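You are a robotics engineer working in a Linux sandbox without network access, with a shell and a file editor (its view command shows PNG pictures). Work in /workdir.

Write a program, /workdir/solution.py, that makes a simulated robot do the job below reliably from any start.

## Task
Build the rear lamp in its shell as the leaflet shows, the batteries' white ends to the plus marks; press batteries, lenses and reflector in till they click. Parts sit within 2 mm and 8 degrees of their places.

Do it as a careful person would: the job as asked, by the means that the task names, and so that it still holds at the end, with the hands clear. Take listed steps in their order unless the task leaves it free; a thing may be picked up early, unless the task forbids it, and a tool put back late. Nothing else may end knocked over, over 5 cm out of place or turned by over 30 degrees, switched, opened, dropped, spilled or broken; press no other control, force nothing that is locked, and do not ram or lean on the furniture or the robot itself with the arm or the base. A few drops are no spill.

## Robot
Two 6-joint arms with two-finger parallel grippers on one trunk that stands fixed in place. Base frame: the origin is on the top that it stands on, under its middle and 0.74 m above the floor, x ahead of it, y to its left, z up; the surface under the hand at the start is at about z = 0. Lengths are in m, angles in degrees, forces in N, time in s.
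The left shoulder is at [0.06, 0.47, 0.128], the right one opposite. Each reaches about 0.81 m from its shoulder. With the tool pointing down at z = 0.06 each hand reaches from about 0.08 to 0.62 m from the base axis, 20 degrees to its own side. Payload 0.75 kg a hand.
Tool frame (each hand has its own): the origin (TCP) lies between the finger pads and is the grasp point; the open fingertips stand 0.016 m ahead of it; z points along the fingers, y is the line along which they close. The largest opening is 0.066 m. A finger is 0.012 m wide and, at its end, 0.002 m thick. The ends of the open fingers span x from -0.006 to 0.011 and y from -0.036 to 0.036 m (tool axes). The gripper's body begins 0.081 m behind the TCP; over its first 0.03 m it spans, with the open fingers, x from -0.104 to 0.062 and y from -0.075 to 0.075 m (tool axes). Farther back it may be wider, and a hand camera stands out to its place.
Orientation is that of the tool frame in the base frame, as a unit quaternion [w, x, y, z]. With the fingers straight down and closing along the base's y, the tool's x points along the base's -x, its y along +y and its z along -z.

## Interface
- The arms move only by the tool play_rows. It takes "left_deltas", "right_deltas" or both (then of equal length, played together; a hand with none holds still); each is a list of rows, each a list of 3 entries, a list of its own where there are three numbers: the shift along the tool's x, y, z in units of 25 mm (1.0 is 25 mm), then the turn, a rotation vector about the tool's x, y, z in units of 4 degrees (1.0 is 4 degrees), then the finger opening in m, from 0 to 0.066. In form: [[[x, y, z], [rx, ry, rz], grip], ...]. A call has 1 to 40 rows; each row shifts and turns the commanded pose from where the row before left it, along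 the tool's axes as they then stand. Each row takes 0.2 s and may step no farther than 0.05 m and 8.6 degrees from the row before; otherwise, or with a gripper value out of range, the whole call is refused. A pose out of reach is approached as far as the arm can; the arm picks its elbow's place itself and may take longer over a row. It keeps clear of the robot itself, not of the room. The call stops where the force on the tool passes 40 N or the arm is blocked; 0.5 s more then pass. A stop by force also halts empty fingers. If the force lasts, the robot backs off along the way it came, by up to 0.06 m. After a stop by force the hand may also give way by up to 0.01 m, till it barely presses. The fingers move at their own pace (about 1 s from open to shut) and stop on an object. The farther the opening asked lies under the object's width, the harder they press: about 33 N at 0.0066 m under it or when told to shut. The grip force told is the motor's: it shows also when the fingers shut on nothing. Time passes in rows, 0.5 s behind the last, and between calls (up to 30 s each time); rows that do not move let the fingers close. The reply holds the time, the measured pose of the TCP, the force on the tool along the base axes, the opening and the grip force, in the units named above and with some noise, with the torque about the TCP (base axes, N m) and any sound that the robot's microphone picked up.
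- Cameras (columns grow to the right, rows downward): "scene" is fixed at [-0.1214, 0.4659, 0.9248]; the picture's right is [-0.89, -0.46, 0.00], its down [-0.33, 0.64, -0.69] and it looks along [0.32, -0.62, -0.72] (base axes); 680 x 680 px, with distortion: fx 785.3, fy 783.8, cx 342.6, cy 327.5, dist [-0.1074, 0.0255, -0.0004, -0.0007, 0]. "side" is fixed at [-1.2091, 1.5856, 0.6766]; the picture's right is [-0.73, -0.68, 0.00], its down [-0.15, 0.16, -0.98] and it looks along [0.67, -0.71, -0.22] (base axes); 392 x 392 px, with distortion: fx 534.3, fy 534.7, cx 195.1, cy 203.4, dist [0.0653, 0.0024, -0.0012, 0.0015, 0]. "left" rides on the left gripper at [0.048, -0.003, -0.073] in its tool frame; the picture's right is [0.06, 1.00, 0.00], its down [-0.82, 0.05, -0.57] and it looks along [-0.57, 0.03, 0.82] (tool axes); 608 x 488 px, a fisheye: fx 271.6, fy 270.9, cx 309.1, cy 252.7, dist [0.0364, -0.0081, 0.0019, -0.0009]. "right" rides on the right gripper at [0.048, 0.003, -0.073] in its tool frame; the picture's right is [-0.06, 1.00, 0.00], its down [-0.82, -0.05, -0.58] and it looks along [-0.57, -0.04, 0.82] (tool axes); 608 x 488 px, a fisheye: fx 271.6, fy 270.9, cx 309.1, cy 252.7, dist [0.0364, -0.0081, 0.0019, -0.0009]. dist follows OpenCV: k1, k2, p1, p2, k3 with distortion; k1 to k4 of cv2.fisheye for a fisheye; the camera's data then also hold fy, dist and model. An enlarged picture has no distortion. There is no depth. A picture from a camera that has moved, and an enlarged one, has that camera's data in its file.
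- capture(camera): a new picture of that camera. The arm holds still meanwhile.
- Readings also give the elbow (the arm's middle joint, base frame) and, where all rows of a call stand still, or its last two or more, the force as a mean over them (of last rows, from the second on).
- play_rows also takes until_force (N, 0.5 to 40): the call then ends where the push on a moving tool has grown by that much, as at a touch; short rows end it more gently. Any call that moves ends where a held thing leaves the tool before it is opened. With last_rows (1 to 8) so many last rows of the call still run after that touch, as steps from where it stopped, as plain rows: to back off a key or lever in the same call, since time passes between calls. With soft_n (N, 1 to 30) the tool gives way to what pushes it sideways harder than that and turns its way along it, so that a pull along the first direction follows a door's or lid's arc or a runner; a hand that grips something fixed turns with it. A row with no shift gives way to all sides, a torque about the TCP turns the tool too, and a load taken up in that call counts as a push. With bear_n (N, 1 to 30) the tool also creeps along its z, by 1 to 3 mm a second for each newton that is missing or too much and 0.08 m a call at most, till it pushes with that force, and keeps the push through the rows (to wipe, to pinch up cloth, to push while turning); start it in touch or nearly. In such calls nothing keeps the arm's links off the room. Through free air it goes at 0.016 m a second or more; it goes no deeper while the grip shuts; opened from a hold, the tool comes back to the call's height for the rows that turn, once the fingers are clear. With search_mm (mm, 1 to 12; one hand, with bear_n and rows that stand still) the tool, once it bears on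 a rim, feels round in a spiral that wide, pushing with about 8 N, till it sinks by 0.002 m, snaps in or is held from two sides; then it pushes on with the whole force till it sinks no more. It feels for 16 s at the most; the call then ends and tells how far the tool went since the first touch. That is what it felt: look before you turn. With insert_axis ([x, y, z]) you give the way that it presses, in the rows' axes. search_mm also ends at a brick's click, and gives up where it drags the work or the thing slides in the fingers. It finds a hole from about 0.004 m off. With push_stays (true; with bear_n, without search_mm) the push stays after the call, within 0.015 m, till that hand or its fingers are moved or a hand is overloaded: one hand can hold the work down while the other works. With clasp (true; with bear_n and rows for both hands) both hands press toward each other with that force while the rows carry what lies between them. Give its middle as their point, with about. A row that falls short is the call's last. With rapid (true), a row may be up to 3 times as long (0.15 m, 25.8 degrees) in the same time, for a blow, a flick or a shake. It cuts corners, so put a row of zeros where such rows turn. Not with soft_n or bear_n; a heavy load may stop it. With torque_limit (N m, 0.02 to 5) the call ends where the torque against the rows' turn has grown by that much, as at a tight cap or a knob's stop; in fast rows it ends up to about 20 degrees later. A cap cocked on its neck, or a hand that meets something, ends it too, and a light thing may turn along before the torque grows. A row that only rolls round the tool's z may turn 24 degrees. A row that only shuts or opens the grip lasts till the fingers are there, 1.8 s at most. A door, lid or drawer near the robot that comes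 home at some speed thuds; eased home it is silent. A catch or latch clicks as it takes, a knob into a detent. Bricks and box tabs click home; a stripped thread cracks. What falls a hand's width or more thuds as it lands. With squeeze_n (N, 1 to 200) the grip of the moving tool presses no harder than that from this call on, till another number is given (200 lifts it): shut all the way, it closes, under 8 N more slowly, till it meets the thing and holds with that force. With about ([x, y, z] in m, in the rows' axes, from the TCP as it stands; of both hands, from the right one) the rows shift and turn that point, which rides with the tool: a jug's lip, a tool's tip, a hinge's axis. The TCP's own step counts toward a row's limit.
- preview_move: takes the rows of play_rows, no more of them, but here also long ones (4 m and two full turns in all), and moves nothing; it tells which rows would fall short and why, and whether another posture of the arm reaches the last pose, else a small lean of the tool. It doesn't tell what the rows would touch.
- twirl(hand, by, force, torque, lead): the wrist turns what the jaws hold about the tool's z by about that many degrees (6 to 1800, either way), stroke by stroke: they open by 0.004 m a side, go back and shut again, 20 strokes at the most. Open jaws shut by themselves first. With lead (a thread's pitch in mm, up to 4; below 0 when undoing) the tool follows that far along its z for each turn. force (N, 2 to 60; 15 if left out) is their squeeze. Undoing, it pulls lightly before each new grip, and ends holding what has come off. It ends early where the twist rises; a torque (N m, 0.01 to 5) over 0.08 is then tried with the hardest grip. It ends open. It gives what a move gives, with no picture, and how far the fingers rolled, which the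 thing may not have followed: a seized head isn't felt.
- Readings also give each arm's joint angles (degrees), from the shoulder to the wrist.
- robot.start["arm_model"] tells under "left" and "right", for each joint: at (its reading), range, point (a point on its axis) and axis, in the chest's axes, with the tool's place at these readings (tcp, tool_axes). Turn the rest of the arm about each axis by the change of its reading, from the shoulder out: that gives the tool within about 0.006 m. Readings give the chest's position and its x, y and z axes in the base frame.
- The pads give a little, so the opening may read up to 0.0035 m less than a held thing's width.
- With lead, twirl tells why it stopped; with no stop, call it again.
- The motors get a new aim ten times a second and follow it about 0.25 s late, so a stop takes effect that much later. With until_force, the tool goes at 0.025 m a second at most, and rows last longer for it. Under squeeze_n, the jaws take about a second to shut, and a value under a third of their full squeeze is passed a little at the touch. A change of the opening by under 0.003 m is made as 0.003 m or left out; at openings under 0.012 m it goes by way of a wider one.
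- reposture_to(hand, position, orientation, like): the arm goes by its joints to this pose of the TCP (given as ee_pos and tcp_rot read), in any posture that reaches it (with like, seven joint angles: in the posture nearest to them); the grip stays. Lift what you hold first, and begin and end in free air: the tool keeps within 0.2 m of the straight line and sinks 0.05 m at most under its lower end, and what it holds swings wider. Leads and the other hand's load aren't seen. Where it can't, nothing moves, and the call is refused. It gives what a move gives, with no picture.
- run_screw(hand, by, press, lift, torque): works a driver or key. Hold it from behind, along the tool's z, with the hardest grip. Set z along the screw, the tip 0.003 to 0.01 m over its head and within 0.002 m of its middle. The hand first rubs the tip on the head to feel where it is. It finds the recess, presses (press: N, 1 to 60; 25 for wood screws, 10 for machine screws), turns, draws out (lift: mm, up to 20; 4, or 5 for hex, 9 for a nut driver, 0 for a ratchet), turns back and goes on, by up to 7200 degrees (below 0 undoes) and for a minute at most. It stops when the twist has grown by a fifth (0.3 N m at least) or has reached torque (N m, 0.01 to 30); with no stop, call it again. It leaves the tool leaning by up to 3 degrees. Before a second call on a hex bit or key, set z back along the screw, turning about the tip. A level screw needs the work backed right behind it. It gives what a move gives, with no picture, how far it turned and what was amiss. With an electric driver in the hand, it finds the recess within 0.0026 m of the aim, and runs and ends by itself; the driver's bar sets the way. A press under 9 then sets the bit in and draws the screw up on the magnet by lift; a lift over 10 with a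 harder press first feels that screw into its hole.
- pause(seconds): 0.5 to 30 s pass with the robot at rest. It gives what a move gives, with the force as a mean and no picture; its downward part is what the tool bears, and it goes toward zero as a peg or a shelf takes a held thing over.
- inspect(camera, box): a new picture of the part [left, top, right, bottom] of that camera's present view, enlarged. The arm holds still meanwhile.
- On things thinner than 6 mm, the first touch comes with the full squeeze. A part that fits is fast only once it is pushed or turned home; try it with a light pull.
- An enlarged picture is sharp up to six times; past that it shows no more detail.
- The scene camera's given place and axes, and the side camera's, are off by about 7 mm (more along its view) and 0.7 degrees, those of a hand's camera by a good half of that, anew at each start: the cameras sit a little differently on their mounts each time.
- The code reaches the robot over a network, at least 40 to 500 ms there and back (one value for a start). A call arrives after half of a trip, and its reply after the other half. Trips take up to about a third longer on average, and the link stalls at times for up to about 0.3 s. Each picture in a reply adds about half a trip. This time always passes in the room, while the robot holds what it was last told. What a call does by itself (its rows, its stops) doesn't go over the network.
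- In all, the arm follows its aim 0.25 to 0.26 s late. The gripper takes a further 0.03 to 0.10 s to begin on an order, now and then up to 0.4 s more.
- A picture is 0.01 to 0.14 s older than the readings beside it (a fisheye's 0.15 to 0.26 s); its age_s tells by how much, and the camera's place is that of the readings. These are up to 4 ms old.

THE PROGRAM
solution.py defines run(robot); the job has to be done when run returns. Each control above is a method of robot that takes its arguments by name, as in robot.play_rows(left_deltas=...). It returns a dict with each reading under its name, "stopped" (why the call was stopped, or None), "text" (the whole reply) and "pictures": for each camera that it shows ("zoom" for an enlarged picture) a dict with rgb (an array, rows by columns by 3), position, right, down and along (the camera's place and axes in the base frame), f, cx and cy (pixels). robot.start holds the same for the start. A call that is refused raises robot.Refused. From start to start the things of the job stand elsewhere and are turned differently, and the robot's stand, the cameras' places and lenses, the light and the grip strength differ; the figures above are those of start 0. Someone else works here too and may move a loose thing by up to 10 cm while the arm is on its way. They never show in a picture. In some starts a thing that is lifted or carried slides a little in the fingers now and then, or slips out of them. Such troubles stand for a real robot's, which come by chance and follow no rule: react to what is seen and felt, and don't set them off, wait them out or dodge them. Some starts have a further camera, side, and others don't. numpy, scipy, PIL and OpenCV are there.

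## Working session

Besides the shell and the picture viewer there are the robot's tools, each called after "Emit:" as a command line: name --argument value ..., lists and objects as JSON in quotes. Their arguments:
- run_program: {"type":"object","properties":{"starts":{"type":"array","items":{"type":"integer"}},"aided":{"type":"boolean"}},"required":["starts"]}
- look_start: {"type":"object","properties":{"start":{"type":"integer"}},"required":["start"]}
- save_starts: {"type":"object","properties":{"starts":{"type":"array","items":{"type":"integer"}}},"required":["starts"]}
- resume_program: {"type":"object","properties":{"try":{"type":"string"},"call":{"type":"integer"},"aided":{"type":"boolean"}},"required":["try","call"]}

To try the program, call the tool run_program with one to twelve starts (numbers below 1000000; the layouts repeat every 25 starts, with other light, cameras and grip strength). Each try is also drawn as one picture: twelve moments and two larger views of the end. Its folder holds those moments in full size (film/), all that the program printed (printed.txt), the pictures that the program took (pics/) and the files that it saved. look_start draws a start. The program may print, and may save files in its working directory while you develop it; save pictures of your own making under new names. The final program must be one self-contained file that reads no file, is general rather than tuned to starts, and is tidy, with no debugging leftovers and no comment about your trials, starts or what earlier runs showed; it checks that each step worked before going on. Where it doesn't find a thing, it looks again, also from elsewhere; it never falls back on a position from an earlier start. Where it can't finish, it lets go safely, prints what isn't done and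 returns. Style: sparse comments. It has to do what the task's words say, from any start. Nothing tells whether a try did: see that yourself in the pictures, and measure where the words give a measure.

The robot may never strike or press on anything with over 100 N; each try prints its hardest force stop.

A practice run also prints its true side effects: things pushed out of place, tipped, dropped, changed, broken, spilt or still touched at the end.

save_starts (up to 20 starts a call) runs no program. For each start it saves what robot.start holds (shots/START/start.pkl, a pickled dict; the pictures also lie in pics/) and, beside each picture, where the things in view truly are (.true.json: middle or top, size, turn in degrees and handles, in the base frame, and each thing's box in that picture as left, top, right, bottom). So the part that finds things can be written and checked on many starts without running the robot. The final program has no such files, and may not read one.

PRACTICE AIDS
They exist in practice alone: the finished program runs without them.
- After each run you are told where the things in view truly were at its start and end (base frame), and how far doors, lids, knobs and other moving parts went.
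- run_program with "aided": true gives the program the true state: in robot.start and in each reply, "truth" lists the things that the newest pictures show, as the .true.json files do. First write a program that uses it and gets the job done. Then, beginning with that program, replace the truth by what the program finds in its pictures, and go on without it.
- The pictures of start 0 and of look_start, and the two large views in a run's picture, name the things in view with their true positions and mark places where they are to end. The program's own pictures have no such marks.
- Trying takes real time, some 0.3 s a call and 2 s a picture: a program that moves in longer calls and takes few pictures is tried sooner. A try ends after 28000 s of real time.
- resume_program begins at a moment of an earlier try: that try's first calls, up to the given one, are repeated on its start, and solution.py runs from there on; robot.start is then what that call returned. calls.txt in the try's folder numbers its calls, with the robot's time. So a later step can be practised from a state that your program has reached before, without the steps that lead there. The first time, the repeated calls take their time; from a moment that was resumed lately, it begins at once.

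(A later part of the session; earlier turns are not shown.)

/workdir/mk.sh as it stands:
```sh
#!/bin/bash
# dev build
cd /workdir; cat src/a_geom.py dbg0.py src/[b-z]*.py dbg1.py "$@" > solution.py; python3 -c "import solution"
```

Emit:
run_program --starts '[5,6,7,8]' --aided true

```text
start 5: the program ran to its end; ended at 972 s after 427 calls; force stops 0; side effects: none; picture: runs/055_start5/film.png
truly, at the start (base frame, m): circuit board middle [0.229, -0.167, 0.01], turned -24.0 degrees; mirror cup middle [0.135, -0.376, 0.005], turned 42.0 degrees; mirror cup middle [0.355, -0.359, 0.009], turned 85.0 degrees; lamp button middle [0.425, -0.157, 0.01], turned 107.0 degrees; battery middle [0.239, -0.281, 0.009], turned -68.0 degrees; side lens middle [0.094, -0.117, 0.003], turned 32.0 degrees; battery middle [0.279, -0.346, 0.009], turned -88.0 degrees; side lens middle [0.4, -0.33, 0.007], turned 157.0 degrees; lamp lens middle [0.373, -0.044, 0.015], turned -53.0 degrees; reflector middle [0.394, -0.442, 0.014], turned 56.0 degrees; new jockey wheel middle [0.238, 0.355, 0.015], turned -90.0 degrees; cage plate middle [0.44, 0.222, 0.014], turned -90.0 degrees; new jockey wheel middle [0.238, 0.27, 0.015], turned -90.0 degrees; leaflet middle [0.629, 0.25, 0.133], turned -90.0 degrees; thumb nut middle [0.277, 0.188, 0.013], turned -90.0 degrees; lamp shell middle [0.33, -0.21, 0.012], turned -90.0 degrees
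truly, at the end (base frame, m): circuit board middle [0.229, -0.167, 0.01], turned -24.0 degrees; mirror cup middle [0.135, -0.376, 0.005], turned 42.0 degrees; mirror cup middle [0.355, -0.359, 0.009], turned 85.0 degrees; lamp button middle [0.425, -0.157, 0.01], turned 107.0 degrees; battery middle [0.239, -0.281, 0.009], turned -68.0 degrees; side lens middle [0.094, -0.117, 0.003], turned 32.0 degrees; battery middle [0.279, -0.346, 0.009], turned -88.0 degrees; side lens middle [0.4, -0.33, 0.007], turned 157.0 degrees; lamp lens middle [0.344, -0.209, 0.018], turned -90.0 degrees; reflector middle [0.317, -0.209, 0.018], turned 90.0 degrees; lamp shell middle [0.33, -0.209, 0.012], turned -90.0 degrees; new jockey wheel middle [0.238, 0.355, 0.015], turned -90.0 degrees; leaflet middle [0.61, -0.261, 0.133], turned -91.0 degrees; cage plate middle [0.44, 0.222, 0.014], turned -90.0 degrees; new jockey wheel middle [0.238, 0.27, 0.015], turned -90.0 degrees; scrap tray middle [0.295, 0.082, 0.011], turned -90.0 degrees
The rear lamp is built.

start 6: the program ran to its end; ended at 839 s after 403 calls; force stops 0; side effects: none; picture: runs/055_start6/film.png
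truly, at the start (base frame, m): circuit board middle [0.205, -0.034, 0.01], turned 38.0 degrees; mirror cup middle [0.391, -0.229, 0.009], turned -144.0 degrees; mirror cup middle [0.122, -0.089, 0.005], turned 42.0 degrees; lamp button middle [0.245, -0.326, 0.01], turned -89.0 degrees; battery middle [0.218, -0.364, 0.014], turned -90.0 degrees; side lens middle [0.259, -0.256, 0.007], turned 61.0 degrees; battery middle [0.315, -0.363, 0.009], turned -113.0 degrees; side lens middle [0.261, -0.187, 0.007], turned 42.0 degrees; lamp lens middle [0.419, -0.131, 0.015], turned -95.0 degrees; reflector middle [0.051, -0.276, 0.011], turned 97.0 degrees; new jockey wheel middle [0.238, 0.355, 0.015], turned -90.0 degrees; lamp shell middle [0.33, -0.21, 0.012], turned -90.0 degrees; cage plate middle [0.44, 0.222, 0.014], turned -90.0 degrees; new jockey wheel middle [0.238, 0.27, 0.015], turned -90.0 degrees; leaflet middle [0.629, 0.25, 0.133], turned -90.0 degrees; folded orange t-shirt middle [0.122, -0.713, 0.052], turned -180.0 degrees
truly, at the end (base frame, m): circuit board middle [0.205, -0.034, 0.01], turned 38.0 degrees; mirror cup middle [0.445, -0.281, 0.009], turned -145.0 degrees; mirror cup middle [0.122, -0.089, 0.005], turned 42.0 degrees; lamp button middle [0.245, -0.326, 0.01], turned -89.0 degrees; battery middle [0.218, -0.364, 0.014], turned -90.0 degrees; side lens middle [0.259, -0.256, 0.007], turned 61.0 degrees; battery middle [0.315, -0.363, 0.009], turned -113.0 degrees; side lens middle [0.261, -0.187, 0.007], turned 42.0 degrees; lamp lens middle [0.344, -0.21, 0.018], turned -90.0 degrees; reflector middle [0.316, -0.21, 0.018], turned 90.0 degrees; lamp shell middle [0.33, -0.21, 0.012], turned -90.0 degrees; leaflet middle [0.586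, -0.268, 0.133], turned -89.0 degrees; new jockey wheel middle [0.238, 0.355, 0.015], turned -90.0 degrees; scrap tray middle [0.295, 0.082, 0.011], turned -90.0 degrees; worn jockey wheel middle [0.47, 0.053, 0.003], turned -90.0 degrees; cage plate middle [0.44, 0.222, 0.014], turned -90.0 degrees
Trying again: the fingers missed the reflector.
The rear lamp is built.

start 7: the program ran to its end; ended at 1085 s after 476 calls; force stops 0; side effects: none; picture: runs/055_start7/film.png
truly, at the start (base frame, m): circuit board middle [0.387, -0.064, 0.01], turned -7.0 degrees; mirror cup middle [0.38, -0.106, 0.009], turned 36.0 degrees; mirror cup middle [0.348, -0.389, 0.009], turned 172.0 degrees; lamp button middle [0.398, -0.14, 0.01], turned 58.0 degrees; battery middle [0.218, -0.355, 0.014], turned -90.0 degrees; side lens middle [0.369, -0.333, 0.007], turned 118.0 degrees; battery middle [0.25, -0.243, 0.009], turned -55.0 degrees; side lens middle [0.202, -0.157, 0.007], turned -151.0 degrees; lamp lens middle [0.078, -0.189, 0.011], turned 107.0 degrees; reflector middle [0.44, -0.24, 0.015], turned 52.0 degrees; scrap tray middle [0.295, 0.082, 0.011], turned -90.0 degrees; thumb nut middle [0.277, 0.188, 0.013], turned -90.0 degrees; thumb nut middle [0.222, 0.188, 0.013], turned -90.0 degrees; worn jockey wheel middle [0.47, 0.053, 0.003], turned -90.0 degrees; lamp shell middle [0.33, -0.21, 0.012], turned -90.0 degrees; worn jockey wheel middle [0.47, 0.115, 0.003], turned -90.0 degrees
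truly, at the end (base frame, m): circuit board middle [0.387, -0.064, 0.01], turned -7.0 degrees; mirror cup middle [0.38, -0.106, 0.009], turned 36.0 degrees; mirror cup middle [0.348, -0.389, 0.009], turned 172.0 degrees; lamp button middle [0.398, -0.14, 0.01], turned 58.0 degrees; battery middle [0.218, -0.355, 0.014], turned -90.0 degrees; side lens middle [0.369, -0.333, 0.007], turned 118.0 degrees; battery middle [0.25, -0.243, 0.009], turned -55.0 degrees; side lens middle [0.202, -0.157, 0.007], turned -151.0 degrees; lamp lens middle [0.344, -0.21, 0.018], turned 90.0 degrees; reflector middle [0.317, -0.21, 0.018], turned 90.0 degrees; lamp shell middle [0.33, -0.21, 0.012], turned -90.0 degrees; leaflet middle [0.399, 0.9, 0.133], turned -90.0 degrees; sixteen-tooth cog middle [0.168, 0.71, 0.021], turned -90.0 degrees; leaflet middle [0.633, -0.221, 0.133], turned -89.0 degrees; scrap tray middle [0.295, 0.082, 0.011], turned -90.0 degrees; worn jockey wheel middle [0.47, 0.053, 0.003], turned -90.0 degrees
The rear lamp is built.

start 8: the program ran to its end; ended at 1286 s after 491 calls; force stops 0; side effects: none; picture: runs/055_start8/film.png
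truly, at the start (base frame, m): circuit board middle [0.106, -0.172, 0.006], turned 168.0 degrees; mirror cup middle [0.229, -0.358, 0.009], turned 55.0 degrees; mirror cup middle [0.396, 0.071, 0.005], turned -45.0 degrees; lamp button middle [0.255, -0.097, 0.01], turned 28.0 degrees; battery middle [0.237, -0.293, 0.009], turned -89.0 degrees; side lens middle [0.25, -0.216, 0.007], turned 19.0 degrees; battery middle [0.278, -0.367, 0.009], turned -90.0 degrees; side lens middle [0.131, -0.05, 0.003], turned -120.0 degrees; lamp lens middle [0.425, -0.38, 0.015], turned 81.0 degrees; reflector middle [0.108, -0.312, 0.011], turned 114.0 degrees; new jockey wheel middle [0.238, 0.355, 0.015], turned -90.0 degrees; lamp shell middle [0.33, -0.21, 0.012], turned -90.0 degrees; cage plate middle [0.44, 0.222, 0.014], turned -90.0 degrees; new jockey wheel middle [0.238, 0.27, 0.015], turned -90.0 degrees; leaflet middle [0.629, 0.25, 0.133], turned -90.0 degrees; folded orange t-shirt middle [0.122, -0.713, 0.052], turned -180.0 degrees
truly, at the end (base frame, m): circuit board middle [0.106, -0.172, 0.006], turned 168.0 degrees; mirror cup middle [0.229, -0.358, 0.009], turned 55.0 degrees; mirror cup middle [0.396, 0.071, 0.005], turned -45.0 degrees; lamp button middle [0.255, -0.097, 0.01], turned 28.0 degrees; battery middle [0.237, -0.293, 0.009], turned -89.0 degrees; side lens middle [0.25, -0.216, 0.007], turned 19.0 degrees; battery middle [0.278, -0.367, 0.009], turned -90.0 degrees; side lens middle [0.131, -0.05, 0.003], turned -120.0 degrees; lamp lens middle [0.344, -0.21, 0.018], turned -90.0 degrees; reflector middle [0.317, -0.21, 0.018], turned -90.0 degrees; lamp shell middle [0.33, -0.21, 0.012], turned -90.0 degrees; leaflet middle [0.613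, -0.219, 0.133], turned -87.0 degrees; new jockey wheel middle [0.238, 0.355, 0.015], turned -90.0 degrees; scrap tray middle [0.295, 0.082, 0.011], turned -90.0 degrees; worn jockey wheel middle [0.47, 0.053, 0.003], turned -90.0 degrees; cage plate middle [0.44, 0.222, 0.014], turned -90.0 degrees
The rear lamp is built.
```

```bash
cd /workdir; for s in 5 6 7 8; do echo == $s; grep -E "IDENT|width|TROUBLE|SPOILT|REPLY|restage|tight" runs/055_start$s/log.txt | sed -E 's/\[[-0-9., ]+\]//g; s/width ([0-9.]+).*/w \1/' | tr -s ' ' | tr '\n' ';'; echo; done
```

```text
== 5
 19 IDENT lamp lens 1 (0, ) (3, ); 20 w 23.00; 29 IDENT lamp lens 90 (90, ) (3, ); 30 w 20.90; 33 IDENT reflector 1 (180, ) (3, ); 34 w 23.00; 36 SPOILT; 45 IDENT lamp lens 179 (180, ) (90, ); 46 w 22.70; 55 IDENT lamp lens 96 (90, ) (90, ); 56 w 20.90; 59 IDENT lamp lens 2 (0, ) (90, ); 60 w 23.00; 66 REPLY ['heard: snap'] None; 72 IDENT reflector 91 (0, ) (90, ); 73 w 20.90; 76 IDENT reflector -1 (0, ) (0, ); 77 w 23.00; 84 REPLY ['heard: snap'] None;
== 6
 19 IDENT reflector -1 (0, ) (0, ); 20 IDENT lamp lens -1 (0, ) (0, ); 21 w 23.10; 24 IDENT reflector -1 (90, ) (0, ); 25 w 23.10; 27 SPOILT; 45 IDENT lamp lens 91 (90, ) (90, ); 46 w 21.00; 49 IDENT lamp lens 3 (0, ) (90, ); 50 w 23.10; 56 REPLY ['heard: snap'] None; 60 IDENT reflector 97 (0, ) (90, ); 61 w 23.70; 61 TROUBLE the fingers missed the reflector; 66 IDENT reflector 180 [] []; 67 w 22.70; 73 IDENT reflector 94 (0, ) (90, ); 74 w 21.00; 77 IDENT reflector -1 (0, ) (0, ); 78 w 23.10; 85 REPLY ['heard: snap'] None;
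== 7
 19 IDENT lamp lens 0 (0, ) (0, ); 20 w 23.10; 31 IDENT lamp lens 89 (90, ) (0, ); 32 w 21.00; 35 IDENT reflector -1 (180, ) (0, ); 36 w 23.10; 38 SPOILT; 50 IDENT reflector 92 (180, ) (90, ); 55 IDENT lamp lens -175 (180, ) (90, ); 56 w 22.90; 63 IDENT lamp lens -180 (180, ) (90, ); 64 w 22.90; 71 IDENT lamp lens 92 (90, ) (90, ); 72 w 21.00; 75 IDENT lamp lens 0 (0, ) (90, ); 76 w 22.90; 82 REPLY ['heard: snap'] None; 85 IDENT reflector 102 (0, ) (90, ); 86 w 21.60; 89 IDENT reflector 1 (0, ) (4, ); 90 w 23.10; 97 REPLY ['heard: snap'] None;
== 8
 19 IDENT lamp lens 0 (0, ) (0, ); 20 w 23.00; 28 IDENT lamp lens 93 (90, ) (0, ); 29 w 20.90; 32 IDENT reflector -1 (180, ) (0, ); 33 w 23.00; 35 SPOILT; 48 IDENT lamp lens 180 (180, ) (90, ); 49 w 22.70; 58 IDENT lamp lens 92 (90, ) (90, ); 59 w 20.90; 62 IDENT lamp lens 3 (0, ) (90, ); 63 w 22.80; 69 REPLY ['heard: snap'] None; 82 IDENT reflector 87 (0, ) (90, ); 83 w 20.90; 88 IDENT reflector 94 (0, ) (90, ); 89 w 20.90; 92 IDENT reflector 0 (0, ) (0, ); 93 w 23.00;100 REPLY ['heard: snap'] None;
```

```bash
cd /workdir && ./final.sh; cp -r src old/src_0930; ./mk.sh; cat lg.py
```

```text
once: ['__post_init__', 'run']
lines 1834 longest 131 over130 1
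import sys,re,glob,numpy as np
for run in sys.argv[1:]:
  for f in sorted(glob.glob(f'runs/{run}*/log.txt')):
    L=open(f).read().split('\n'); print('==',f.split('/')[1])
    def sc(key): return [float(l.split(key)[1].split()[0]) for l in L if f'  {key} ' in l]
    line=''
    for l in L:
        t=l[4:]
        if 'REPLY' in t and re.fullmatch(r"\s*REPLY \['stops so far[^']*'\] None",t): continue
        if ' cost ' in t: line+=f"\n {l[:3]} {t.split('[')[0].strip()} c{t.split('cost ')[1].split()[0]} t{t.split('tilt ')[1][:2]}"
        elif 'TROUBLE' in t: line+=f' !!{l[:3]} {t[8:]}!!'
        elif 'REPLY' in t: line+=' snap' if 'snap' in t else ' <'+t.strip()[6:110]+'>'
        elif t.startswith('  engaged'): line+=' e%.1f'%max(map(float,re.findall(r'-?[\d.]+',t.split(']')[0])))
        elif t.startswith('  tight'): line+=' TIGHT '+t.split('tight')[1].strip()[:28]
        elif t.startswith('  restage'): line+=' restage '+' '.join(t.split()[1:3])
        elif t.startswith('  width'): line+=' w'+t.split()[1][:4]
        elif t.startswith('  over'): line+=' o'+t.split()[1][1:]
        elif t.startswith('  ways'): line+=' ?' if '(' in t else ' x'
        elif t.startswith('  preview'): line+=' pv'+('!' if 'would fall' in t else '')
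        elif t.startswith("END") or "ODD" in t: line+=" "+t.strip()
        elif t.startswith("  shell"): line+="."
    print(line.replace('\n',' |'))
    print('   shell',np.percentile(sc('shell'),[0,10,50]).round(2),'fitted',np.percentile(sc('fitted') or [0],[0,10,50]).round(2),'held',np.percentile(sc('held') or [0],[0,10,50]).round(2),'fingers',[l.split()[2] for l in L if 'fingers 0' in l], 'low',sum('   low' in l for l in L))
```

Emit:
run_program --starts '[125,126,127,128,129,130,131,132,133,134,135,136]'

```text
start 125: the program ran to its end; ended at 1129 s after 575 calls; force stops 0; side effects: none; picture: runs/056_start125/film.png
truly, at the start (base frame, m): circuit board middle [0.253, -0.012, 0.013], turned -26.0 degrees; mirror cup middle [0.438, -0.322, 0.009], turned 26.0 degrees; mirror cup middle [0.179, -0.326, 0.005], turned 88.0 degrees; lamp button middle [0.076, -0.182, 0.006], turned -29.0 degrees; battery middle [0.219, -0.313, 0.009], turned -84.0 degrees; side lens middle [0.474, -0.04, 0.006], turned 0.0 degrees; battery middle [0.353, -0.329, 0.009], turned -89.0 degrees; side lens middle [0.298, -0.357, 0.007], turned -84.0 degrees; lamp lens middle [0.385, -0.08, 0.015], turned -17.0 degrees; reflector middle [0.146, -0.24, 0.011], turned -67.0 degrees; new jockey wheel middle [0.238, 0.355, 0.015], turned -90.0 degrees; cage plate middle [0.44, 0.222, 0.014], turned -90.0 degrees; new jockey wheel middle [0.238, 0.27, 0.015], turned -90.0 degrees; leaflet middle [0.629, 0.25, 0.133], turned -90.0 degrees; folded orange t-shirt middle [0.122, -0.713, 0.052], turned -180.0 degrees; lamp shell middle [0.33, -0.21, 0.012], turned -90.0 degrees
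truly, at the end (base frame, m): circuit board middle [0.344, -0.21, 0.018], turned -90.0 degrees; lamp button middle [0.344, -0.21, 0.027], turned -149.0 degrees; battery middle [0.317, -0.185, 0.016], turned -90.0 degrees; side lens middle [0.33, -0.148, 0.018], turned 90.0 degrees; battery middle [0.317, -0.234, 0.017], turned -90.0 degrees; side lens middle [0.331, -0.271, 0.018], turned -90.0 degrees; lamp lens middle [0.344, -0.21, 0.018], turned -90.0 degrees; reflector middle [0.317, -0.21, 0.018], turned 90.0 degrees; lamp shell middle [0.331, -0.21, 0.012], turned -90.0 degrees; leaflet middle [0.619, -0.235, 0.133], turned -94.0 degrees; new jockey wheel middle [0.238, 0.355, 0.015], turned -90.0 degrees; scrap tray middle [0.295, 0.082, 0.011], turned -90.0 degrees; worn jockey wheel middle [0.47, 0.053, 0.003], turned -90.0 degrees; cage plate middle [0.44, 0.222, 0.014], turned -90.0 degrees; new jockey wheel middle [0.238, 0.27, 0.015], turned -90.0 degrees; leaflet middle [0.629, 0.25, 0.133], turned -90.0 degrees
The rear lamp is built.

start 126: the program ran to its end; ended at 829 s after 501 calls; force stops 0; side effects: none; picture: runs/056_start126/film.png
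truly, at the start (base frame, m): circuit board middle [0.19, -0.066, 0.01], turned -119.0 degrees; mirror cup middle [0.458, -0.4, 0.009], turned 3.0 degrees; mirror cup middle [0.389, -0.328, 0.009], turned 46.0 degrees; lamp button middle [0.367, -0.384, 0.01], turned 140.0 degrees; battery middle [0.334, -0.344, 0.009], turned -82.0 degrees; side lens middle [0.36, 0.001, 0.006], turned 90.0 degrees; battery middle [0.249, -0.269, 0.009], turned -81.0 degrees; side lens middle [0.264, -0.064, 0.007], turned 0.0 degrees; lamp lens middle [0.19, -0.161, 0.015], turned -168.0 degrees; reflector middle [0.301, -0.459, 0.013], turned 100.0 degrees; lamp shell middle [0.33, -0.21, 0.012], turned -90.0 degrees; new jockey wheel middle [0.238, 0.355, 0.015], turned -90.0 degrees; cage plate middle [0.44, 0.222, 0.014], turned -90.0 degrees; new jockey wheel middle [0.238, 0.27, 0.015], turned -90.0 degrees; leaflet middle [0.629, 0.25, 0.133], turned -90.0 degrees; leaflet middle [0.614, -0.245, 0.133], turned -95.0 degrees
truly, at the end (base frame, m): circuit board middle [0.344, -0.21, 0.018], turned -90.0 degrees; mirror cup middle [0.344, -0.232, 0.019], turned 77.0 degrees; mirror cup middle [0.344, -0.188, 0.019], turned -80.0 degrees; lamp button middle [0.344, -0.21, 0.027], turned 48.0 degrees; battery middle [0.317, -0.234, 0.017], turned -90.0 degrees; side lens middle [0.331, -0.148, 0.018], turned 90.0 degrees; battery middle [0.317, -0.185, 0.016], turned -90.0 degrees; side lens middle [0.331, -0.271, 0.018], turned -90.0 degrees; lamp lens middle [0.344, -0.209, 0.018], turned -90.0 degrees; reflector middle [0.317, -0.209, 0.018], turned 90.0 degrees; lamp shell middle [0.331, -0.209, 0.012], turned -90.0 degrees; leaflet middle [0.614, -0.245, 0.133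], turned -95.0 degrees; new jockey wheel middle [0.238, 0.355, 0.015], turned -90.0 degrees; scrap tray middle [0.295, 0.082, 0.011], turned -90.0 degrees; worn jockey wheel middle [0.47, 0.053, 0.003], turned -90.0 degrees; cage plate middle [0.44, 0.222, 0.014], turned -90.0 degrees
The rear lamp is built.

start 127: the program ran to its end; ended at 1040 s after 566 calls; force stops 0; side effects: none; picture: runs/056_start127/film.png
truly, at the start (base frame, m): circuit board middle [0.082, -0.211, 0.006], turned 137.0 degrees; mirror cup middle [0.443, -0.344, 0.009], turned -110.0 degrees; mirror cup middle [0.283, -0.39, 0.009], turned 85.0 degrees; lamp button middle [0.26, -0.136, 0.01], turned -77.0 degrees; battery middle [0.218, -0.355, 0.014], turned -90.0 degrees; side lens middle [0.254, -0.024, 0.007], turned -104.0 degrees; battery middle [0.373, -0.366, 0.009], turned -92.0 degrees; side lens middle [0.418, -0.226, 0.007], turned 38.0 degrees; lamp lens middle [0.128, -0.045, 0.011], turned 144.0 degrees; reflector middle [0.413, -0.091, 0.015], turned 117.0 degrees; lamp shell middle [0.33, -0.21, 0.012], turned -90.0 degrees; new jockey wheel middle [0.238, 0.355, 0.015], turned -90.0 degrees; cage plate middle [0.44, 0.222, 0.014], turned -90.0 degrees; leaflet middle [0.603, -0.259, 0.133], turned -97.0 degrees; new jockey wheel middle [0.238, 0.27, 0.015], turned -90.0 degrees; leaflet middle [0.629, 0.25, 0.133], turned -90.0 degrees
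truly, at the end (base frame, m): circuit board middle [0.344, -0.209, 0.018], turned -90.0 degrees; mirror cup middle [0.345, -0.187, 0.019], turned -51.0 degrees; mirror cup middle [0.344, -0.231, 0.019], turned 175.0 degrees; lamp button middle [0.345, -0.209, 0.027], turned 105.0 degrees; battery middle [0.317, -0.185, 0.016], turned -90.0 degrees; side lens middle [0.331, -0.148, 0.018], turned 90.0 degrees; battery middle [0.317, -0.234, 0.017], turned -90.0 degrees; side lens middle [0.33, -0.271, 0.018], turned -90.0 degrees; lamp lens middle [0.344, -0.21, 0.018], turned -90.0 degrees; reflector middle [0.317, -0.209, 0.018], turned -90.0 degrees; lamp shell middle [0.33, -0.209, 0.012], turned -90.0 degrees; leaflet middle [0.603, -0.259, 0.133], turned -97.0 degrees; scrap tray middle [0.295, 0.082, 0.011], turned -90.0 degrees; new jockey wheel middle [0.238, 0.355, 0.015], turned -90.0 degrees; worn jockey wheel middle [0.47, 0.053, 0.003], turned -90.0 degrees; cage plate middle [0.44, 0.222, 0.014], turned -90.0 degrees
The rear lamp is built.

start 128: the program ran to its end; ended at 1032 s after 582 calls; force stops 0; side effects: none; picture: runs/056_start128/film.png
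truly, at the start (base frame, m): circuit board middle [0.217, -0.177, 0.01], turned 11.0 degrees; mirror cup middle [0.272, -0.503, 0.005], turned -94.0 degrees; mirror cup middle [0.14, -0.242, 0.005], turned 170.0 degrees; lamp button middle [0.176, -0.027, 0.006], turned 91.0 degrees; battery middle [0.218, -0.355, 0.014], turned -90.0 degrees; side lens middle [0.096, -0.131, 0.003], turned -174.0 degrees; battery middle [0.257, -0.247, 0.009], turned -119.0 degrees; side lens middle [0.245, -0.119, 0.007], turned -3.0 degrees; lamp lens middle [0.431, 0.021, 0.016], turned -139.0 degrees; reflector middle [0.38, -0.41, 0.015], turned -63.0 degrees; scrap tray middle [0.295, 0.082, 0.011], turned -90.0 degrees; thumb nut middle [0.277, 0.188, 0.013], turned -90.0 degrees; worn jockey wheel middle [0.47, 0.053, 0.003], turned -90.0 degrees; thumb nut middle [0.222, 0.188, 0.013], turned -90.0 degrees; lamp shell middle [0.33, -0.21, 0.012], turned -90.0 degrees; worn jockey wheel middle [0.47, 0.115, 0.003], turned -90.0 degrees
truly, at the end (base frame, m): circuit board middle [0.344, -0.209, 0.018], turned -90.0 degrees; mirror cup middle [0.344, -0.187, 0.019], turned 36.0 degrees; mirror cup middle [0.344, -0.231, 0.019], turned -176.0 degrees; lamp button middle [0.345, -0.209, 0.027], turned 104.0 degrees; battery middle [0.317, -0.185, 0.016], turned -90.0 degrees; side lens middle [0.33, -0.148, 0.018], turned 90.0 degrees; battery middle [0.317, -0.234, 0.016], turned -90.0 degrees; side lens middle [0.33, -0.271, 0.018], turned -90.0 degrees; lamp lens middle [0.344, -0.21, 0.018], turned 90.0 degrees; reflector middle [0.317, -0.21, 0.018], turned -90.0 degrees; lamp shell middle [0.33, -0.21, 0.012], turned -90.0 degrees; new jockey wheel middle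 [0.238, 0.355, 0.015], turned -90.0 degrees; new jockey wheel middle [0.238, 0.27, 0.015], turned -90.0 degrees; leaflet middle [0.605, -0.225, 0.133], turned -87.0 degrees; thumb nut middle [0.277, 0.188, 0.013], turned -90.0 degrees; scrap tray middle [0.295, 0.082, 0.011], turned -90.0 degrees
The rear lamp is built.

start 129: the program ran to its end; ended at 987 s after 521 calls; force stops 0; side effects: none; picture: runs/056_start129/film.png
truly, at the start (base frame, m): circuit board middle [0.232, -0.092, 0.018], turned 78.0 degrees; mirror cup middle [0.128, -0.049, 0.005], turned -144.0 degrees; mirror cup middle [0.136, -0.097, 0.005], turned 41.0 degrees; lamp button middle [0.414, -0.373, 0.01], turned -170.0 degrees; battery middle [0.22, -0.287, 0.009], turned -99.0 degrees; side lens middle [0.428, -0.178, 0.007], turned -60.0 degrees; battery middle [0.262, -0.355, 0.014], turned -90.0 degrees; side lens middle [0.419, -0.319, 0.007], turned 28.0 degrees; lamp lens middle [0.393, -0.033, 0.015], turned 40.0 degrees; reflector middle [0.345, -0.376, 0.015], turned 58.0 degrees; scrap tray middle [0.295, 0.082, 0.011], turned -90.0 degrees; lamp shell middle [0.33, -0.21, 0.012], turned -90.0 degrees; thumb nut middle [0.277, 0.188, 0.013], turned -90.0 degrees; worn jockey wheel middle [0.47, 0.053, 0.003], turned -90.0 degrees; thumb nut middle [0.222, 0.188, 0.013], turned -90.0 degrees; worn jockey wheel middle [0.47, 0.115, 0.003], turned -90.0 degrees
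truly, at the end (base frame, m): circuit board middle [0.345, -0.21, 0.018], turned -90.0 degrees; mirror cup middle [0.345, -0.231, 0.019], turned -173.0 degrees; mirror cup middle [0.345, -0.188, 0.019], turned -94.0 degrees; lamp button middle [0.345, -0.209, 0.027], turned 45.0 degrees; battery middle [0.317, -0.234, 0.016], turned -90.0 degrees; side lens middle [0.331, -0.148, 0.018], turned 90.0 degrees; battery middle [0.317, -0.185, 0.016], turned -90.0 degrees; side lens middle [0.331, -0.271, 0.018], turned -90.0 degrees; lamp lens middle [0.344, -0.209, 0.018], turned 90.0 degrees; reflector middle [0.317, -0.209, 0.018], turned 90.0 degrees; lamp shell middle [0.331, -0.209, 0.012], turned -90.0 degrees; new jockey wheel middle [0.238, 0.355, 0.015], turned -90.0 degrees; new jockey wheel middle [0.238, 0.27, 0.015], turned -90.0 degrees; leaflet middle [0.607, -0.235, 0.133], turned -86.0 degrees; scrap tray middle [0.295, 0.082, 0.011], turned -90.0 degrees; thumb nut middle [0.277, 0.188, 0.013], turned -90.0 degrees
The rear lamp is built.

start 130: the program ran to its end; ended at 1031 s after 760 calls; force stops 0; side effects: none; picture: runs/056_start130/film.png
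truly, at the start (base frame, m): circuit board middle [0.229, -0.167, 0.01], turned -24.0 degrees; mirror cup middle [0.135, -0.376, 0.005], turned 42.0 degrees; mirror cup middle [0.355, -0.359, 0.009], turned 85.0 degrees; lamp button middle [0.425, -0.157, 0.01], turned 107.0 degrees; battery middle [0.239, -0.281, 0.009], turned -68.0 degrees; side lens middle [0.094, -0.117, 0.003], turned 32.0 degrees; battery middle [0.279, -0.346, 0.009], turned -88.0 degrees; side lens middle [0.4, -0.33, 0.007], turned 157.0 degrees; lamp lens middle [0.373, -0.044, 0.015], turned -53.0 degrees; reflector middle [0.394, -0.442, 0.014], turned 56.0 degrees; new jockey wheel middle [0.238, 0.355, 0.015], turned -90.0 degrees; cage plate middle [0.44, 0.222, 0.014], turned -90.0 degrees; new jockey wheel middle [0.238, 0.27, 0.015], turned -90.0 degrees; leaflet middle [0.629, 0.25, 0.133], turned -90.0 degrees; thumb nut middle [0.277, 0.188, 0.013], turned -90.0 degrees; lamp shell middle [0.33, -0.21, 0.012], turned -90.0 degrees
truly, at the end (base frame, m): circuit board middle [0.344, -0.21, 0.018], turned -90.0 degrees; lamp button middle [0.344, -0.21, 0.027], turned -133.0 degrees; side lens middle [0.331, -0.148, 0.018], turned 90.0 degrees; battery middle [0.317, -0.234, 0.016], turned -90.0 degrees; side lens middle [0.331, -0.271, 0.018], turned -90.0 degrees; lamp lens middle [0.344, -0.209, 0.018], turned 90.0 degrees; reflector middle [0.317, -0.209, 0.018], turned -90.0 degrees; lamp shell middle [0.331, -0.209, 0.012], turned -90.0 degrees; new jockey wheel middle [0.238, 0.355, 0.015], turned -90.0 degrees; leaflet middle [0.61, -0.261, 0.133], turned -91.0 degrees; cage plate middle [0.44, 0.222, 0.014], turned -90.0 degrees; new jockey wheel middle [0.238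, 0.27, 0.015], turned -90.0 degrees; scrap tray middle [0.295, 0.082, 0.011], turned -90.0 degrees; worn jockey wheel middle [0.47, 0.053, 0.003], turned -90.0 degrees; leaflet middle [0.629, 0.25, 0.133], turned -90.0 degrees; thumb nut middle [0.277, 0.188, 0.013], turned -90.0 degrees
Trying again: the arm stopped: a row fell short.
The rear lamp is built.

start 131: the program ran to its end; ended at 990 s after 556 calls; force stops 0; side effects: none; picture: runs/056_start131/film.png
truly, at the start (base frame, m): circuit board middle [0.205, -0.034, 0.01], turned 38.0 degrees; mirror cup middle [0.391, -0.229, 0.009], turned -144.0 degrees; mirror cup middle [0.122, -0.089, 0.005], turned 42.0 degrees; lamp button middle [0.245, -0.326, 0.01], turned -89.0 degrees; battery middle [0.218, -0.364, 0.014], turned -90.0 degrees; side lens middle [0.259, -0.256, 0.007], turned 61.0 degrees; battery middle [0.315, -0.363, 0.009], turned -113.0 degrees; side lens middle [0.261, -0.187, 0.007], turned 42.0 degrees; lamp lens middle [0.419, -0.131, 0.015], turned -95.0 degrees; reflector middle [0.051, -0.276, 0.011], turned 97.0 degrees; leaflet middle [0.586, -0.268, 0.133], turned -89.0 degrees; new jockey wheel middle [0.238, 0.355, 0.015], turned -90.0 degrees; cage plate middle [0.44, 0.222, 0.014], turned -90.0 degrees; lamp shell middle [0.33, -0.21, 0.012], turned -90.0 degrees; new jockey wheel middle [0.238, 0.27, 0.015], turned -90.0 degrees; leaflet middle [0.629, 0.25, 0.133], turned -90.0 degrees
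truly, at the end (base frame, m): circuit board middle [0.344, -0.209, 0.018], turned -90.0 degrees; mirror cup middle [0.345, -0.231, 0.019], turned 149.0 degrees; lamp button middle [0.344, -0.209, 0.027], turned 166.0 degrees; battery middle [0.317, -0.234, 0.016], turned -89.0 degrees; side lens middle [0.33, -0.148, 0.018], turned 90.0 degrees; battery middle [0.317, -0.185, 0.016], turned -90.0 degrees; side lens middle [0.33, -0.271, 0.018], turned -90.0 degrees; lamp lens middle [0.344, -0.21, 0.018], turned -90.0 degrees; reflector middle [0.317, -0.21, 0.018], turned -90.0 degrees; lamp shell middle [0.33, -0.21, 0.012], turned -90.0 degrees; leaflet middle [0.586, -0.268, 0.133], turned -89.0 degrees; new jockey wheel middle [0.238, 0.355, 0.015], turned -90.0 degrees; scrap tray middle [0.295, 0.082, 0.011], turned -90.0 degrees; worn jockey wheel middle [0.47, 0.053, 0.003], turned -90.0 degrees; cage plate middle [0.44, 0.222, 0.014], turned -90.0 degrees; new jockey wheel middle [0.238, 0.27, 0.015], turned -90.0 degrees
The rear lamp is built.

start 132: the program ran to its end; ended at 827 s after 490 calls; force stops 0; side effects: none; picture: runs/056_start132/film.png
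truly, at the start (base frame, m): circuit board middle [0.387, -0.064, 0.01], turned -7.0 degrees; mirror cup middle [0.38, -0.106, 0.009], turned 36.0 degrees; mirror cup middle [0.348, -0.389, 0.009], turned 172.0 degrees; lamp button middle [0.399, -0.14, 0.01], turned 58.0 degrees; battery middle [0.218, -0.355, 0.014], turned -90.0 degrees; side lens middle [0.369, -0.332, 0.007], turned 118.0 degrees; battery middle [0.25, -0.243, 0.009], turned -55.0 degrees; side lens middle [0.202, -0.157, 0.007], turned -151.0 degrees; lamp lens middle [0.078, -0.189, 0.011], turned 107.0 degrees; reflector middle [0.44, -0.24, 0.015], turned 52.0 degrees; new jockey wheel middle [0.238, 0.355, 0.015], turned -90.0 degrees; cage plate middle [0.44, 0.222, 0.014], turned -90.0 degrees; new jockey wheel middle [0.238, 0.27, 0.015], turned -90.0 degrees; leaflet middle [0.629, 0.25, 0.133], turned -90.0 degrees; folded orange t-shirt middle [0.122, -0.713, 0.052], turned -180.0 degrees; lamp shell middle [0.33, -0.21, 0.012], turned -90.0 degrees
truly, at the end (base frame, m): circuit board middle [0.345, -0.209, 0.018], turned -90.0 degrees; mirror cup middle [0.345, -0.231, 0.019], turned 23.0 degrees; mirror cup middle [0.345, -0.187, 0.019], turned -37.0 degrees; lamp button middle [0.345, -0.209, 0.027], turned 148.0 degrees; battery middle [0.317, -0.185, 0.016], turned -90.0 degrees; side lens middle [0.331, -0.271, 0.018], turned -90.0 degrees; battery middle [0.317, -0.234, 0.016], turned -90.0 degrees; side lens middle [0.331, -0.148, 0.018], turned 90.0 degrees; lamp lens middle [0.344, -0.209, 0.018], turned 90.0 degrees; reflector middle [0.317, -0.209, 0.018], turned 90.0 degrees; lamp shell middle [0.331, -0.209, 0.012], turned -90.0 degrees; new jockey wheel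 middle [0.238, 0.355, 0.015], turned -90.0 degrees; leaflet middle [0.633, -0.221, 0.133], turned -89.0 degrees; scrap tray middle [0.295, 0.082, 0.011], turned -90.0 degrees; worn jockey wheel middle [0.47, 0.053, 0.003], turned -90.0 degrees; cage plate middle [0.44, 0.222, 0.014], turned -90.0 degrees
The rear lamp is built.

start 133: the program ran to its end; ended at 1192 s after 662 calls; force stops 0; side effects: none; picture: runs/056_start133/film.png
truly, at the start (base frame, m): circuit board middle [0.106, -0.172, 0.006], turned 168.0 degrees; mirror cup middle [0.229, -0.358, 0.009], turned 55.0 degrees; mirror cup middle [0.396, 0.071, 0.005], turned -45.0 degrees; lamp button middle [0.255, -0.097, 0.01], turned 28.0 degrees; battery middle [0.237, -0.293, 0.009], turned -89.0 degrees; side lens middle [0.25, -0.216, 0.007], turned 19.0 degrees; battery middle [0.278, -0.367, 0.009], turned -90.0 degrees; side lens middle [0.131, -0.05, 0.003], turned -120.0 degrees; lamp lens middle [0.425, -0.38, 0.015], turned 81.0 degrees; reflector middle [0.108, -0.312, 0.011], turned 114.0 degrees; new jockey wheel middle [0.238, 0.355, 0.015], turned -90.0 degrees; lamp shell middle [0.33, -0.21, 0.012], turned -90.0 degrees; cage plate middle [0.44, 0.222, 0.014], turned -90.0 degrees; new jockey wheel middle [0.238, 0.27, 0.015], turned -90.0 degrees; leaflet middle [0.629, 0.25, 0.133], turned -90.0 degrees; leaflet middle [0.613, -0.219, 0.133], turned -87.0 degrees
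truly, at the end (base frame, m): circuit board middle [0.344, -0.209, 0.018], turned -90.0 degrees; mirror cup middle [0.345, -0.231, 0.019], turned -14.0 degrees; lamp button middle [0.345, -0.209, 0.027], turned -15.0 degrees; battery middle [0.317, -0.234, 0.016], turned -90.0 degrees; side lens middle [0.33, -0.271, 0.018], turned -90.0 degrees; side lens middle [0.33, -0.148, 0.018], turned 90.0 degrees; lamp lens middle [0.344, -0.21, 0.018], turned 90.0 degrees; reflector middle [0.317, -0.21, 0.018], turned -90.0 degrees; lamp shell middle [0.33, -0.21, 0.012], turned -90.0 degrees; leaflet middle [0.613, -0.219, 0.133], turned -87.0 degrees; new jockey wheel middle [0.238, 0.355, 0.015], turned -90.0 degrees; scrap tray middle [0.295, 0.082, 0.011], turned -90.0 degrees; worn jockey wheel middle [0.47, 0.053, 0.003], turned -90.0 degrees; cage plate middle [0.44, 0.222, 0.014], turned -90.0 degrees; new jockey wheel middle [0.238, 0.27, 0.015], turned -90.0 degrees; leaflet middle [0.629, 0.25, 0.133], turned -90.0 degrees
The rear lamp is built.

start 134: the program ran to its end; ended at 1873 s after 880 calls; force stops 1, the hardest at 40 N; side effects: none; picture: runs/056_start134/film.png
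truly, at the start (base frame, m): circuit board middle [0.328, -0.042, 0.016], turned 18.0 degrees; mirror cup middle [0.232, -0.223, 0.009], turned 35.0 degrees; mirror cup middle [0.139, -0.028, 0.005], turned 45.0 degrees; lamp button middle [0.158, -0.191, 0.006], turned 143.0 degrees; battery middle [0.238, -0.288, 0.009], turned -71.0 degrees; side lens middle [0.403, -0.125, 0.007], turned -151.0 degrees; battery middle [0.277, -0.369, 0.009], turned -82.0 degrees; side lens middle [0.123, -0.112, 0.003], turned -107.0 degrees; lamp lens middle [0.086, -0.235, 0.011], turned 81.0 degrees; reflector middle [0.41, -0.462, 0.013], turned 85.0 degrees; scrap tray middle [0.295, 0.082, 0.011], turned -90.0 degrees; thumb nut middle [0.277, 0.188, 0.013], turned -90.0 degrees; worn jockey wheel middle [0.47, 0.053, 0.003], turned -90.0 degrees; thumb nut middle [0.222, 0.188, 0.013], turned -90.0 degrees; lamp shell middle [0.33, -0.21, 0.012], turned -90.0 degrees; worn jockey wheel middle [0.47, 0.115, 0.003], turned -90.0 degrees
truly, at the end (base frame, m): circuit board middle [0.345, -0.21, 0.018], turned -90.0 degrees; mirror cup middle [0.345, -0.188, 0.019], turned 9.0 degrees; mirror cup middle [0.345, -0.232, 0.019], turned 77.0 degrees; lamp button middle [0.336, -0.221, 0.02], turned -56.0 degrees; battery middle [0.317, -0.234, 0.016], turned -90.0 degrees; side lens middle [0.403, -0.125, 0.007], turned -151.0 degrees; battery middle [0.317, -0.185, 0.016], turned -90.0 degrees; side lens middle [0.123, -0.112, 0.003], turned -107.0 degrees; lamp lens middle [0.338, -0.358, 0.015], turned 1.0 degrees; reflector middle [0.41, -0.462, 0.013], turned 85.0 degrees; lamp shell middle [0.331, -0.21, 0.012], turned -90.0 degrees; new jockey wheel middle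 [0.238, 0.355, 0.015], turned -90.0 degrees; new jockey wheel middle [0.238, 0.27, 0.015], turned -90.0 degrees; leaflet middle [0.616, -0.218, 0.133], turned -92.0 degrees; scrap tray middle [0.295, 0.082, 0.011], turned -90.0 degrees; thumb nut middle [0.277, 0.188, 0.013], turned -90.0 degrees
Trying again: the button has gone.
Trying again: the button has gone.
Trying again: the arm stopped: stopped in row 6 (right hand): the force on the tool passed its limit at 40 N (the readings are from after the stop); the commanded pose is now the measured one.
Stopped: the button is not to be found. Not fitted: button, lamp lens, reflector, side lens, side lens.

start 135: the program ran to its end; ended at 1001 s after 586 calls; force stops 0; side effects: none; picture: runs/056_start135/film.png
truly, at the start (base frame, m): circuit board middle [0.12, -0.191, 0.006], turned 111.0 degrees; mirror cup middle [0.271, -0.29, 0.009], turned 74.0 degrees; mirror cup middle [0.395, 0.027, 0.005], turned -149.0 degrees; lamp button middle [0.083, -0.117, 0.006], turned -107.0 degrees; battery middle [0.235, -0.329, 0.009], turned -91.0 degrees; side lens middle [0.431, -0.218, 0.007], turned 21.0 degrees; battery middle [0.262, -0.355, 0.014], turned -90.0 degrees; side lens middle [0.429, -0.069, 0.007], turned -76.0 degrees; lamp lens middle [0.26, -0.208, 0.015], turned -77.0 degrees; reflector middle [0.371, -0.384, 0.015], turned -51.0 degrees; leaflet middle [0.598, -0.296, 0.133], turned -93.0 degrees; new jockey wheel middle [0.238, 0.355, 0.015], turned -90.0 degrees; cage plate middle [0.44, 0.222, 0.014], turned -90.0 degrees; lamp shell middle [0.33, -0.21, 0.012], turned -90.0 degrees; new jockey wheel middle [0.238, 0.27, 0.015], turned -90.0 degrees; leaflet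 middle [0.629, 0.25, 0.133], turned -90.0 degrees
truly, at the end (base frame, m): circuit board middle [0.345, -0.209, 0.018], turned -90.0 degrees; mirror cup middle [0.345, -0.187, 0.019], turned -62.0 degrees; mirror cup middle [0.344, -0.231, 0.019], turned -120.0 degrees; lamp button middle [0.345, -0.21, 0.027], turned -137.0 degrees; battery middle [0.317, -0.185, 0.016], turned -90.0 degrees; side lens middle [0.331, -0.148, 0.018], turned 90.0 degrees; battery middle [0.317, -0.234, 0.016], turned -90.0 degrees; side lens middle [0.331, -0.271, 0.018], turned -90.0 degrees; lamp lens middle [0.344, -0.209, 0.018], turned -90.0 degrees; reflector middle [0.317, -0.209, 0.018], turned -90.0 degrees; lamp shell middle [0.331, -0.209, 0.012], turned -90.0 degrees; leaflet middle [0.598, -0.296, 0.133], turned -93.0 degrees; scrap tray middle [0.295, 0.082, 0.011], turned -90.0 degrees; worn jockey wheel middle [0.47, 0.053, 0.003], turned -90.0 degrees; new jockey wheel middle [0.238, 0.355, 0.015], turned -90.0 degrees; cage plate middle [0.44, 0.222, 0.014], turned -90.0 degrees
Trying again: the circuit board has gone.
The rear lamp is built.

start 136: the program ran to its end; ended at 1020 s after 591 calls; force stops 0; side effects: none; picture: runs/056_start136/film.png
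truly, at the start (base frame, m): circuit board middle [0.101, -0.308, 0.006], turned 118.0 degrees; mirror cup middle [0.409, -0.039, 0.009], turned -9.0 degrees; mirror cup middle [0.314, -0.103, 0.009], turned 57.0 degrees; lamp button middle [0.243, -0.235, 0.01], turned 99.0 degrees; battery middle [0.314, -0.333, 0.009], turned -89.0 degrees; side lens middle [0.397, -0.276, 0.007], turned 21.0 degrees; battery middle [0.281, -0.367, 0.009], turned -100.0 degrees; side lens middle [0.37, -0.07, 0.007], turned 14.0 degrees; lamp lens middle [0.118, -0.086, 0.011], turned 152.0 degrees; reflector middle [0.334, -0.448, 0.014], turned -88.0 degrees; lamp shell middle [0.33, -0.21, 0.012], turned -90.0 degrees; new jockey wheel middle [0.238, 0.355, 0.015], turned -90.0 degrees; cage plate middle [0.44, 0.222, 0.014], turned -90.0 degrees; new jockey wheel middle [0.238, 0.27, 0.015], turned -90.0 degrees; leaflet middle [0.629, 0.25, 0.133], turned -90.0 degrees; leaflet middle [0.595, -0.203, 0.133], turned -91.0 degrees
truly, at the end (base frame, m): circuit board middle [0.345, -0.21, 0.018], turned -90.0 degrees; mirror cup middle [0.344, -0.188, 0.019], turned -99.0 degrees; mirror cup middle [0.345, -0.232, 0.019], turned 57.0 degrees; lamp button middle [0.345, -0.21, 0.027], turned -5.0 degrees; side lens middle [0.331, -0.271, 0.018], turned -90.0 degrees; side lens middle [0.331, -0.148, 0.018], turned 90.0 degrees; lamp lens middle [0.344, -0.209, 0.018], turned -90.0 degrees; reflector middle [0.317, -0.209, 0.018], turned -90.0 degrees; lamp shell middle [0.331, -0.209, 0.012], turned -90.0 degrees; leaflet middle [0.595, -0.203, 0.133], turned -91.0 degrees; scrap tray middle [0.295, 0.082, 0.011], turned -90.0 degrees; worn jockey wheel middle [0.47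, 0.053, 0.003], turned -90.0 degrees; new jockey wheel middle [0.238, 0.355, 0.015], turned -90.0 degrees; cage plate middle [0.44, 0.222, 0.014], turned -90.0 degrees; new jockey wheel middle [0.238, 0.27, 0.015], turned -90.0 degrees; leaflet middle [0.629, 0.25, 0.133], turned -90.0 degrees
Trying again: the fingers missed the circuit board.
Trying again: the fingers missed the circuit board.
Trying again: the fingers missed the circuit board.
The rear lamp is built.
```

```bash
cd /workdir; python3 lg.py 056_start134 056_start130 056_start136 | cut -c1-2200
```

```text
== 056_start134
........ ? pv |  19 circuit board c2.35 t21 o.73 w10.8.. e0.5. ? pv |  28 mirror cup c0.03 t0. o.81 w14.2.. e0.1.. ? pv |  39 mirror cup c0.03 t0. o.82 w14.0.. e0.0.. ? pv |  50 button c0.01 t0. o.72 w9.90.. e0.2.. x ? ? pv |  63 battery c0.28 t6. o.57 w9.20.. e0.2 snap x ? ? pv |  80 battery c0.03 t1. o.56 w9.20.. snap.... ? ? pv |  95 lamp lens c0.35 t9. o.71 w23.0.... e0.3... !!109 lamp lens did not seat!! pv | 109 lamp lens c0.17 t1. pv restage 0.14 0.03.. o.63 w23.0 TIGHT 0.75 [ 0.1  -0.1   0.03  0.2.... !!121 mirror cup did not seat!! pv | 121 mirror cup c0.10 t6. o.68 w13.5.......... e0.1...... !!155 button did not seat!! ? ? ? ? ? pv | 178 button c13.89 t46 pv pv restage 4.47 4.51 o.16 !!179 the button has gone!! ? ? ? ? ? ? ? ? ? | 207 button cinf t70 pv pv pv pv pv restage 10.33 4.52 o.25 !!208 the button has gone!! ? ? | 210 button cinf t74 pv pv pv restage 21.76 4.51 o.56 <['stopped in row 6 (right hand): the force on the tool passed its limit at 40 N (the readings are from a> !!211 the arm stopped: stopped in row 6 (right hand): the force on the tool passed its limit at 40 N (the readings are from after the stop); the commanded pose is now the measured one!! ? ? ? ? ? ?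 ? ? ? END 1869.70.
   shell [0.53 0.69 0.78] fitted [0.16 0.24 0.68] held [0.54 0.61 0.71] fingers ['0.94'] low 280
== 056_start130
........ ? pv |  19 circuit board c0.11 t0. o.83 w10.8.. e0.4. ? pv! pv! pv! pv! pv! pv! pv! pv! pv! pv! pv! pv! pv! pv! pv! pv! pv! pv! pv! pv! pv! pv! pv! pv! pv! pv! pv! pv! pv! pv! pv! pv! pv! pv! pv! pv! pv! pv! pv! pv! pv! pv! pv! pv! pv! pv! pv! pv! pv! pv! pv! pv! pv! pv! pv! pv! pv! pv! pv! pv! pv! pv! pv! pv! pv! pv! pv! pv! pv! pv! |  28 mirror cup cinf t17 pv! pv restage 3.24 0.00 o.83 <["right hand out of reach, approached as far as the arm can: row 4 (row 4: the arm would meet the robot'> !! 29 the arm stopped: a row fell short!! ? pv! pv! pv! pv! pv! pv! pv! pv! pv! pv! pv! pv! pv! pv! pv! pv! pv! pv! pv! pv! pv! pv! pv! pv! pv! pv! pv! pv! pv! pv! pv! pv! pv! pv! pv! pv! pv! pv! pv! pv! pv! pv! pv! pv! pv! pv! pv! pv! pv! pv! pv! pv! pv! pv! pv! pv! pv! pv! pv! pv! pv! pv! pv! pv! pv! pv! pv! pv! pv! pv! |  30 mirror cup cinf t17 pv! pv restage 3.18 0.00 o.84 w14.4. ? pv |  35 mirror cup c0.00 t0. o.76 w13.7.. e0.1.. ? pv |  46 mirror cup c0.00 t0. o.82 w14.4.. e0.1.. ? pv |  57 button c0.00 t0. o.80 w10.4........ e0.1.. ? pv |  80 battery c2.62 t7. o.72 w9.00.. snap ? pv |  87 battery c0.15 t4. o.60 w9.00.. snap.... ? pv | 101 lamp lens c0.05 t0. o.66 w23.0.. e0.3 snap ? pv | 109 reflector c0.30 t3. o.62 w23.0.. e0.5. snap. ? ? | 120 side lens cinf t89 pv restage 0.04 4.91 o.79 w38.2 ? ? pv | 125 side lens c4.89 t44 o.72 w38.2.. e0.4. snap. ? ? pv | 138 side lens c5.24 t44 o.77 w38.2.. e0.5. snap. END 1028.70.
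   shell [0.6  0.68 0.78] fitted [0.64 0.68 0.73] held [0.4  0.64 0.74] fingers ['0.92'] low 251
== 056_start136
........ ? pv |  19 circuit board c2.18 t19 o.71 w15.8 !! 20 the fingers missed the circuit board!! ? pv |  21 circuit board c2.10 t19 o.71 w15.8 !! 22 the fingers missed the circuit board!! ? pv |  23 circuit board c2.12 t19 o.72 w15.8 !! 24 the fingers missed the circuit board!! ? pv |  25 circuit board c2.10 t19 o.71 w10.9.. e0.4. ? pv |  34 mirror cup c0.01 t0. o.74 w14.3.. e0.1.. ? pv |  45 mirror cup c0.05 t0. o.62 w13.9.. e0.1.. ? pv |  56 button c0.01 t0. o.73 w10.2.. e0.0.. ? pv |  67 battery c3.03 t8. o.49 w9.00.. e0.3 snap ? ? pv |  76 battery c0.01 t1. o.68 w9.00.. snap.... ? ? ? pv |  92 lamp lens c0.09 t0. o.57 w23.2.. e1.4 snap ? ? pv | 101 reflector c0.12 t1. o.65 w23.2.. e0.5. snap. ? pv | 111 side lens c18.59 t50 pv restage 0.03 5.04 o.72 w38.4 ? ? pv | 116 side lens c5.11 t44 o.62 w38.4.. e0.7. snap. ? ? ? pv | 130 side lens c5.62 t46 pv restage 0.09 5.38 o.63 w38.4.. e0.7. snap. END 1017.10.
   shell [0.56 0.62 0.74] fitted [0.58 0.61 0.66] held [0.52 0.57 0.67] fingers ['0.92'] low 227
```

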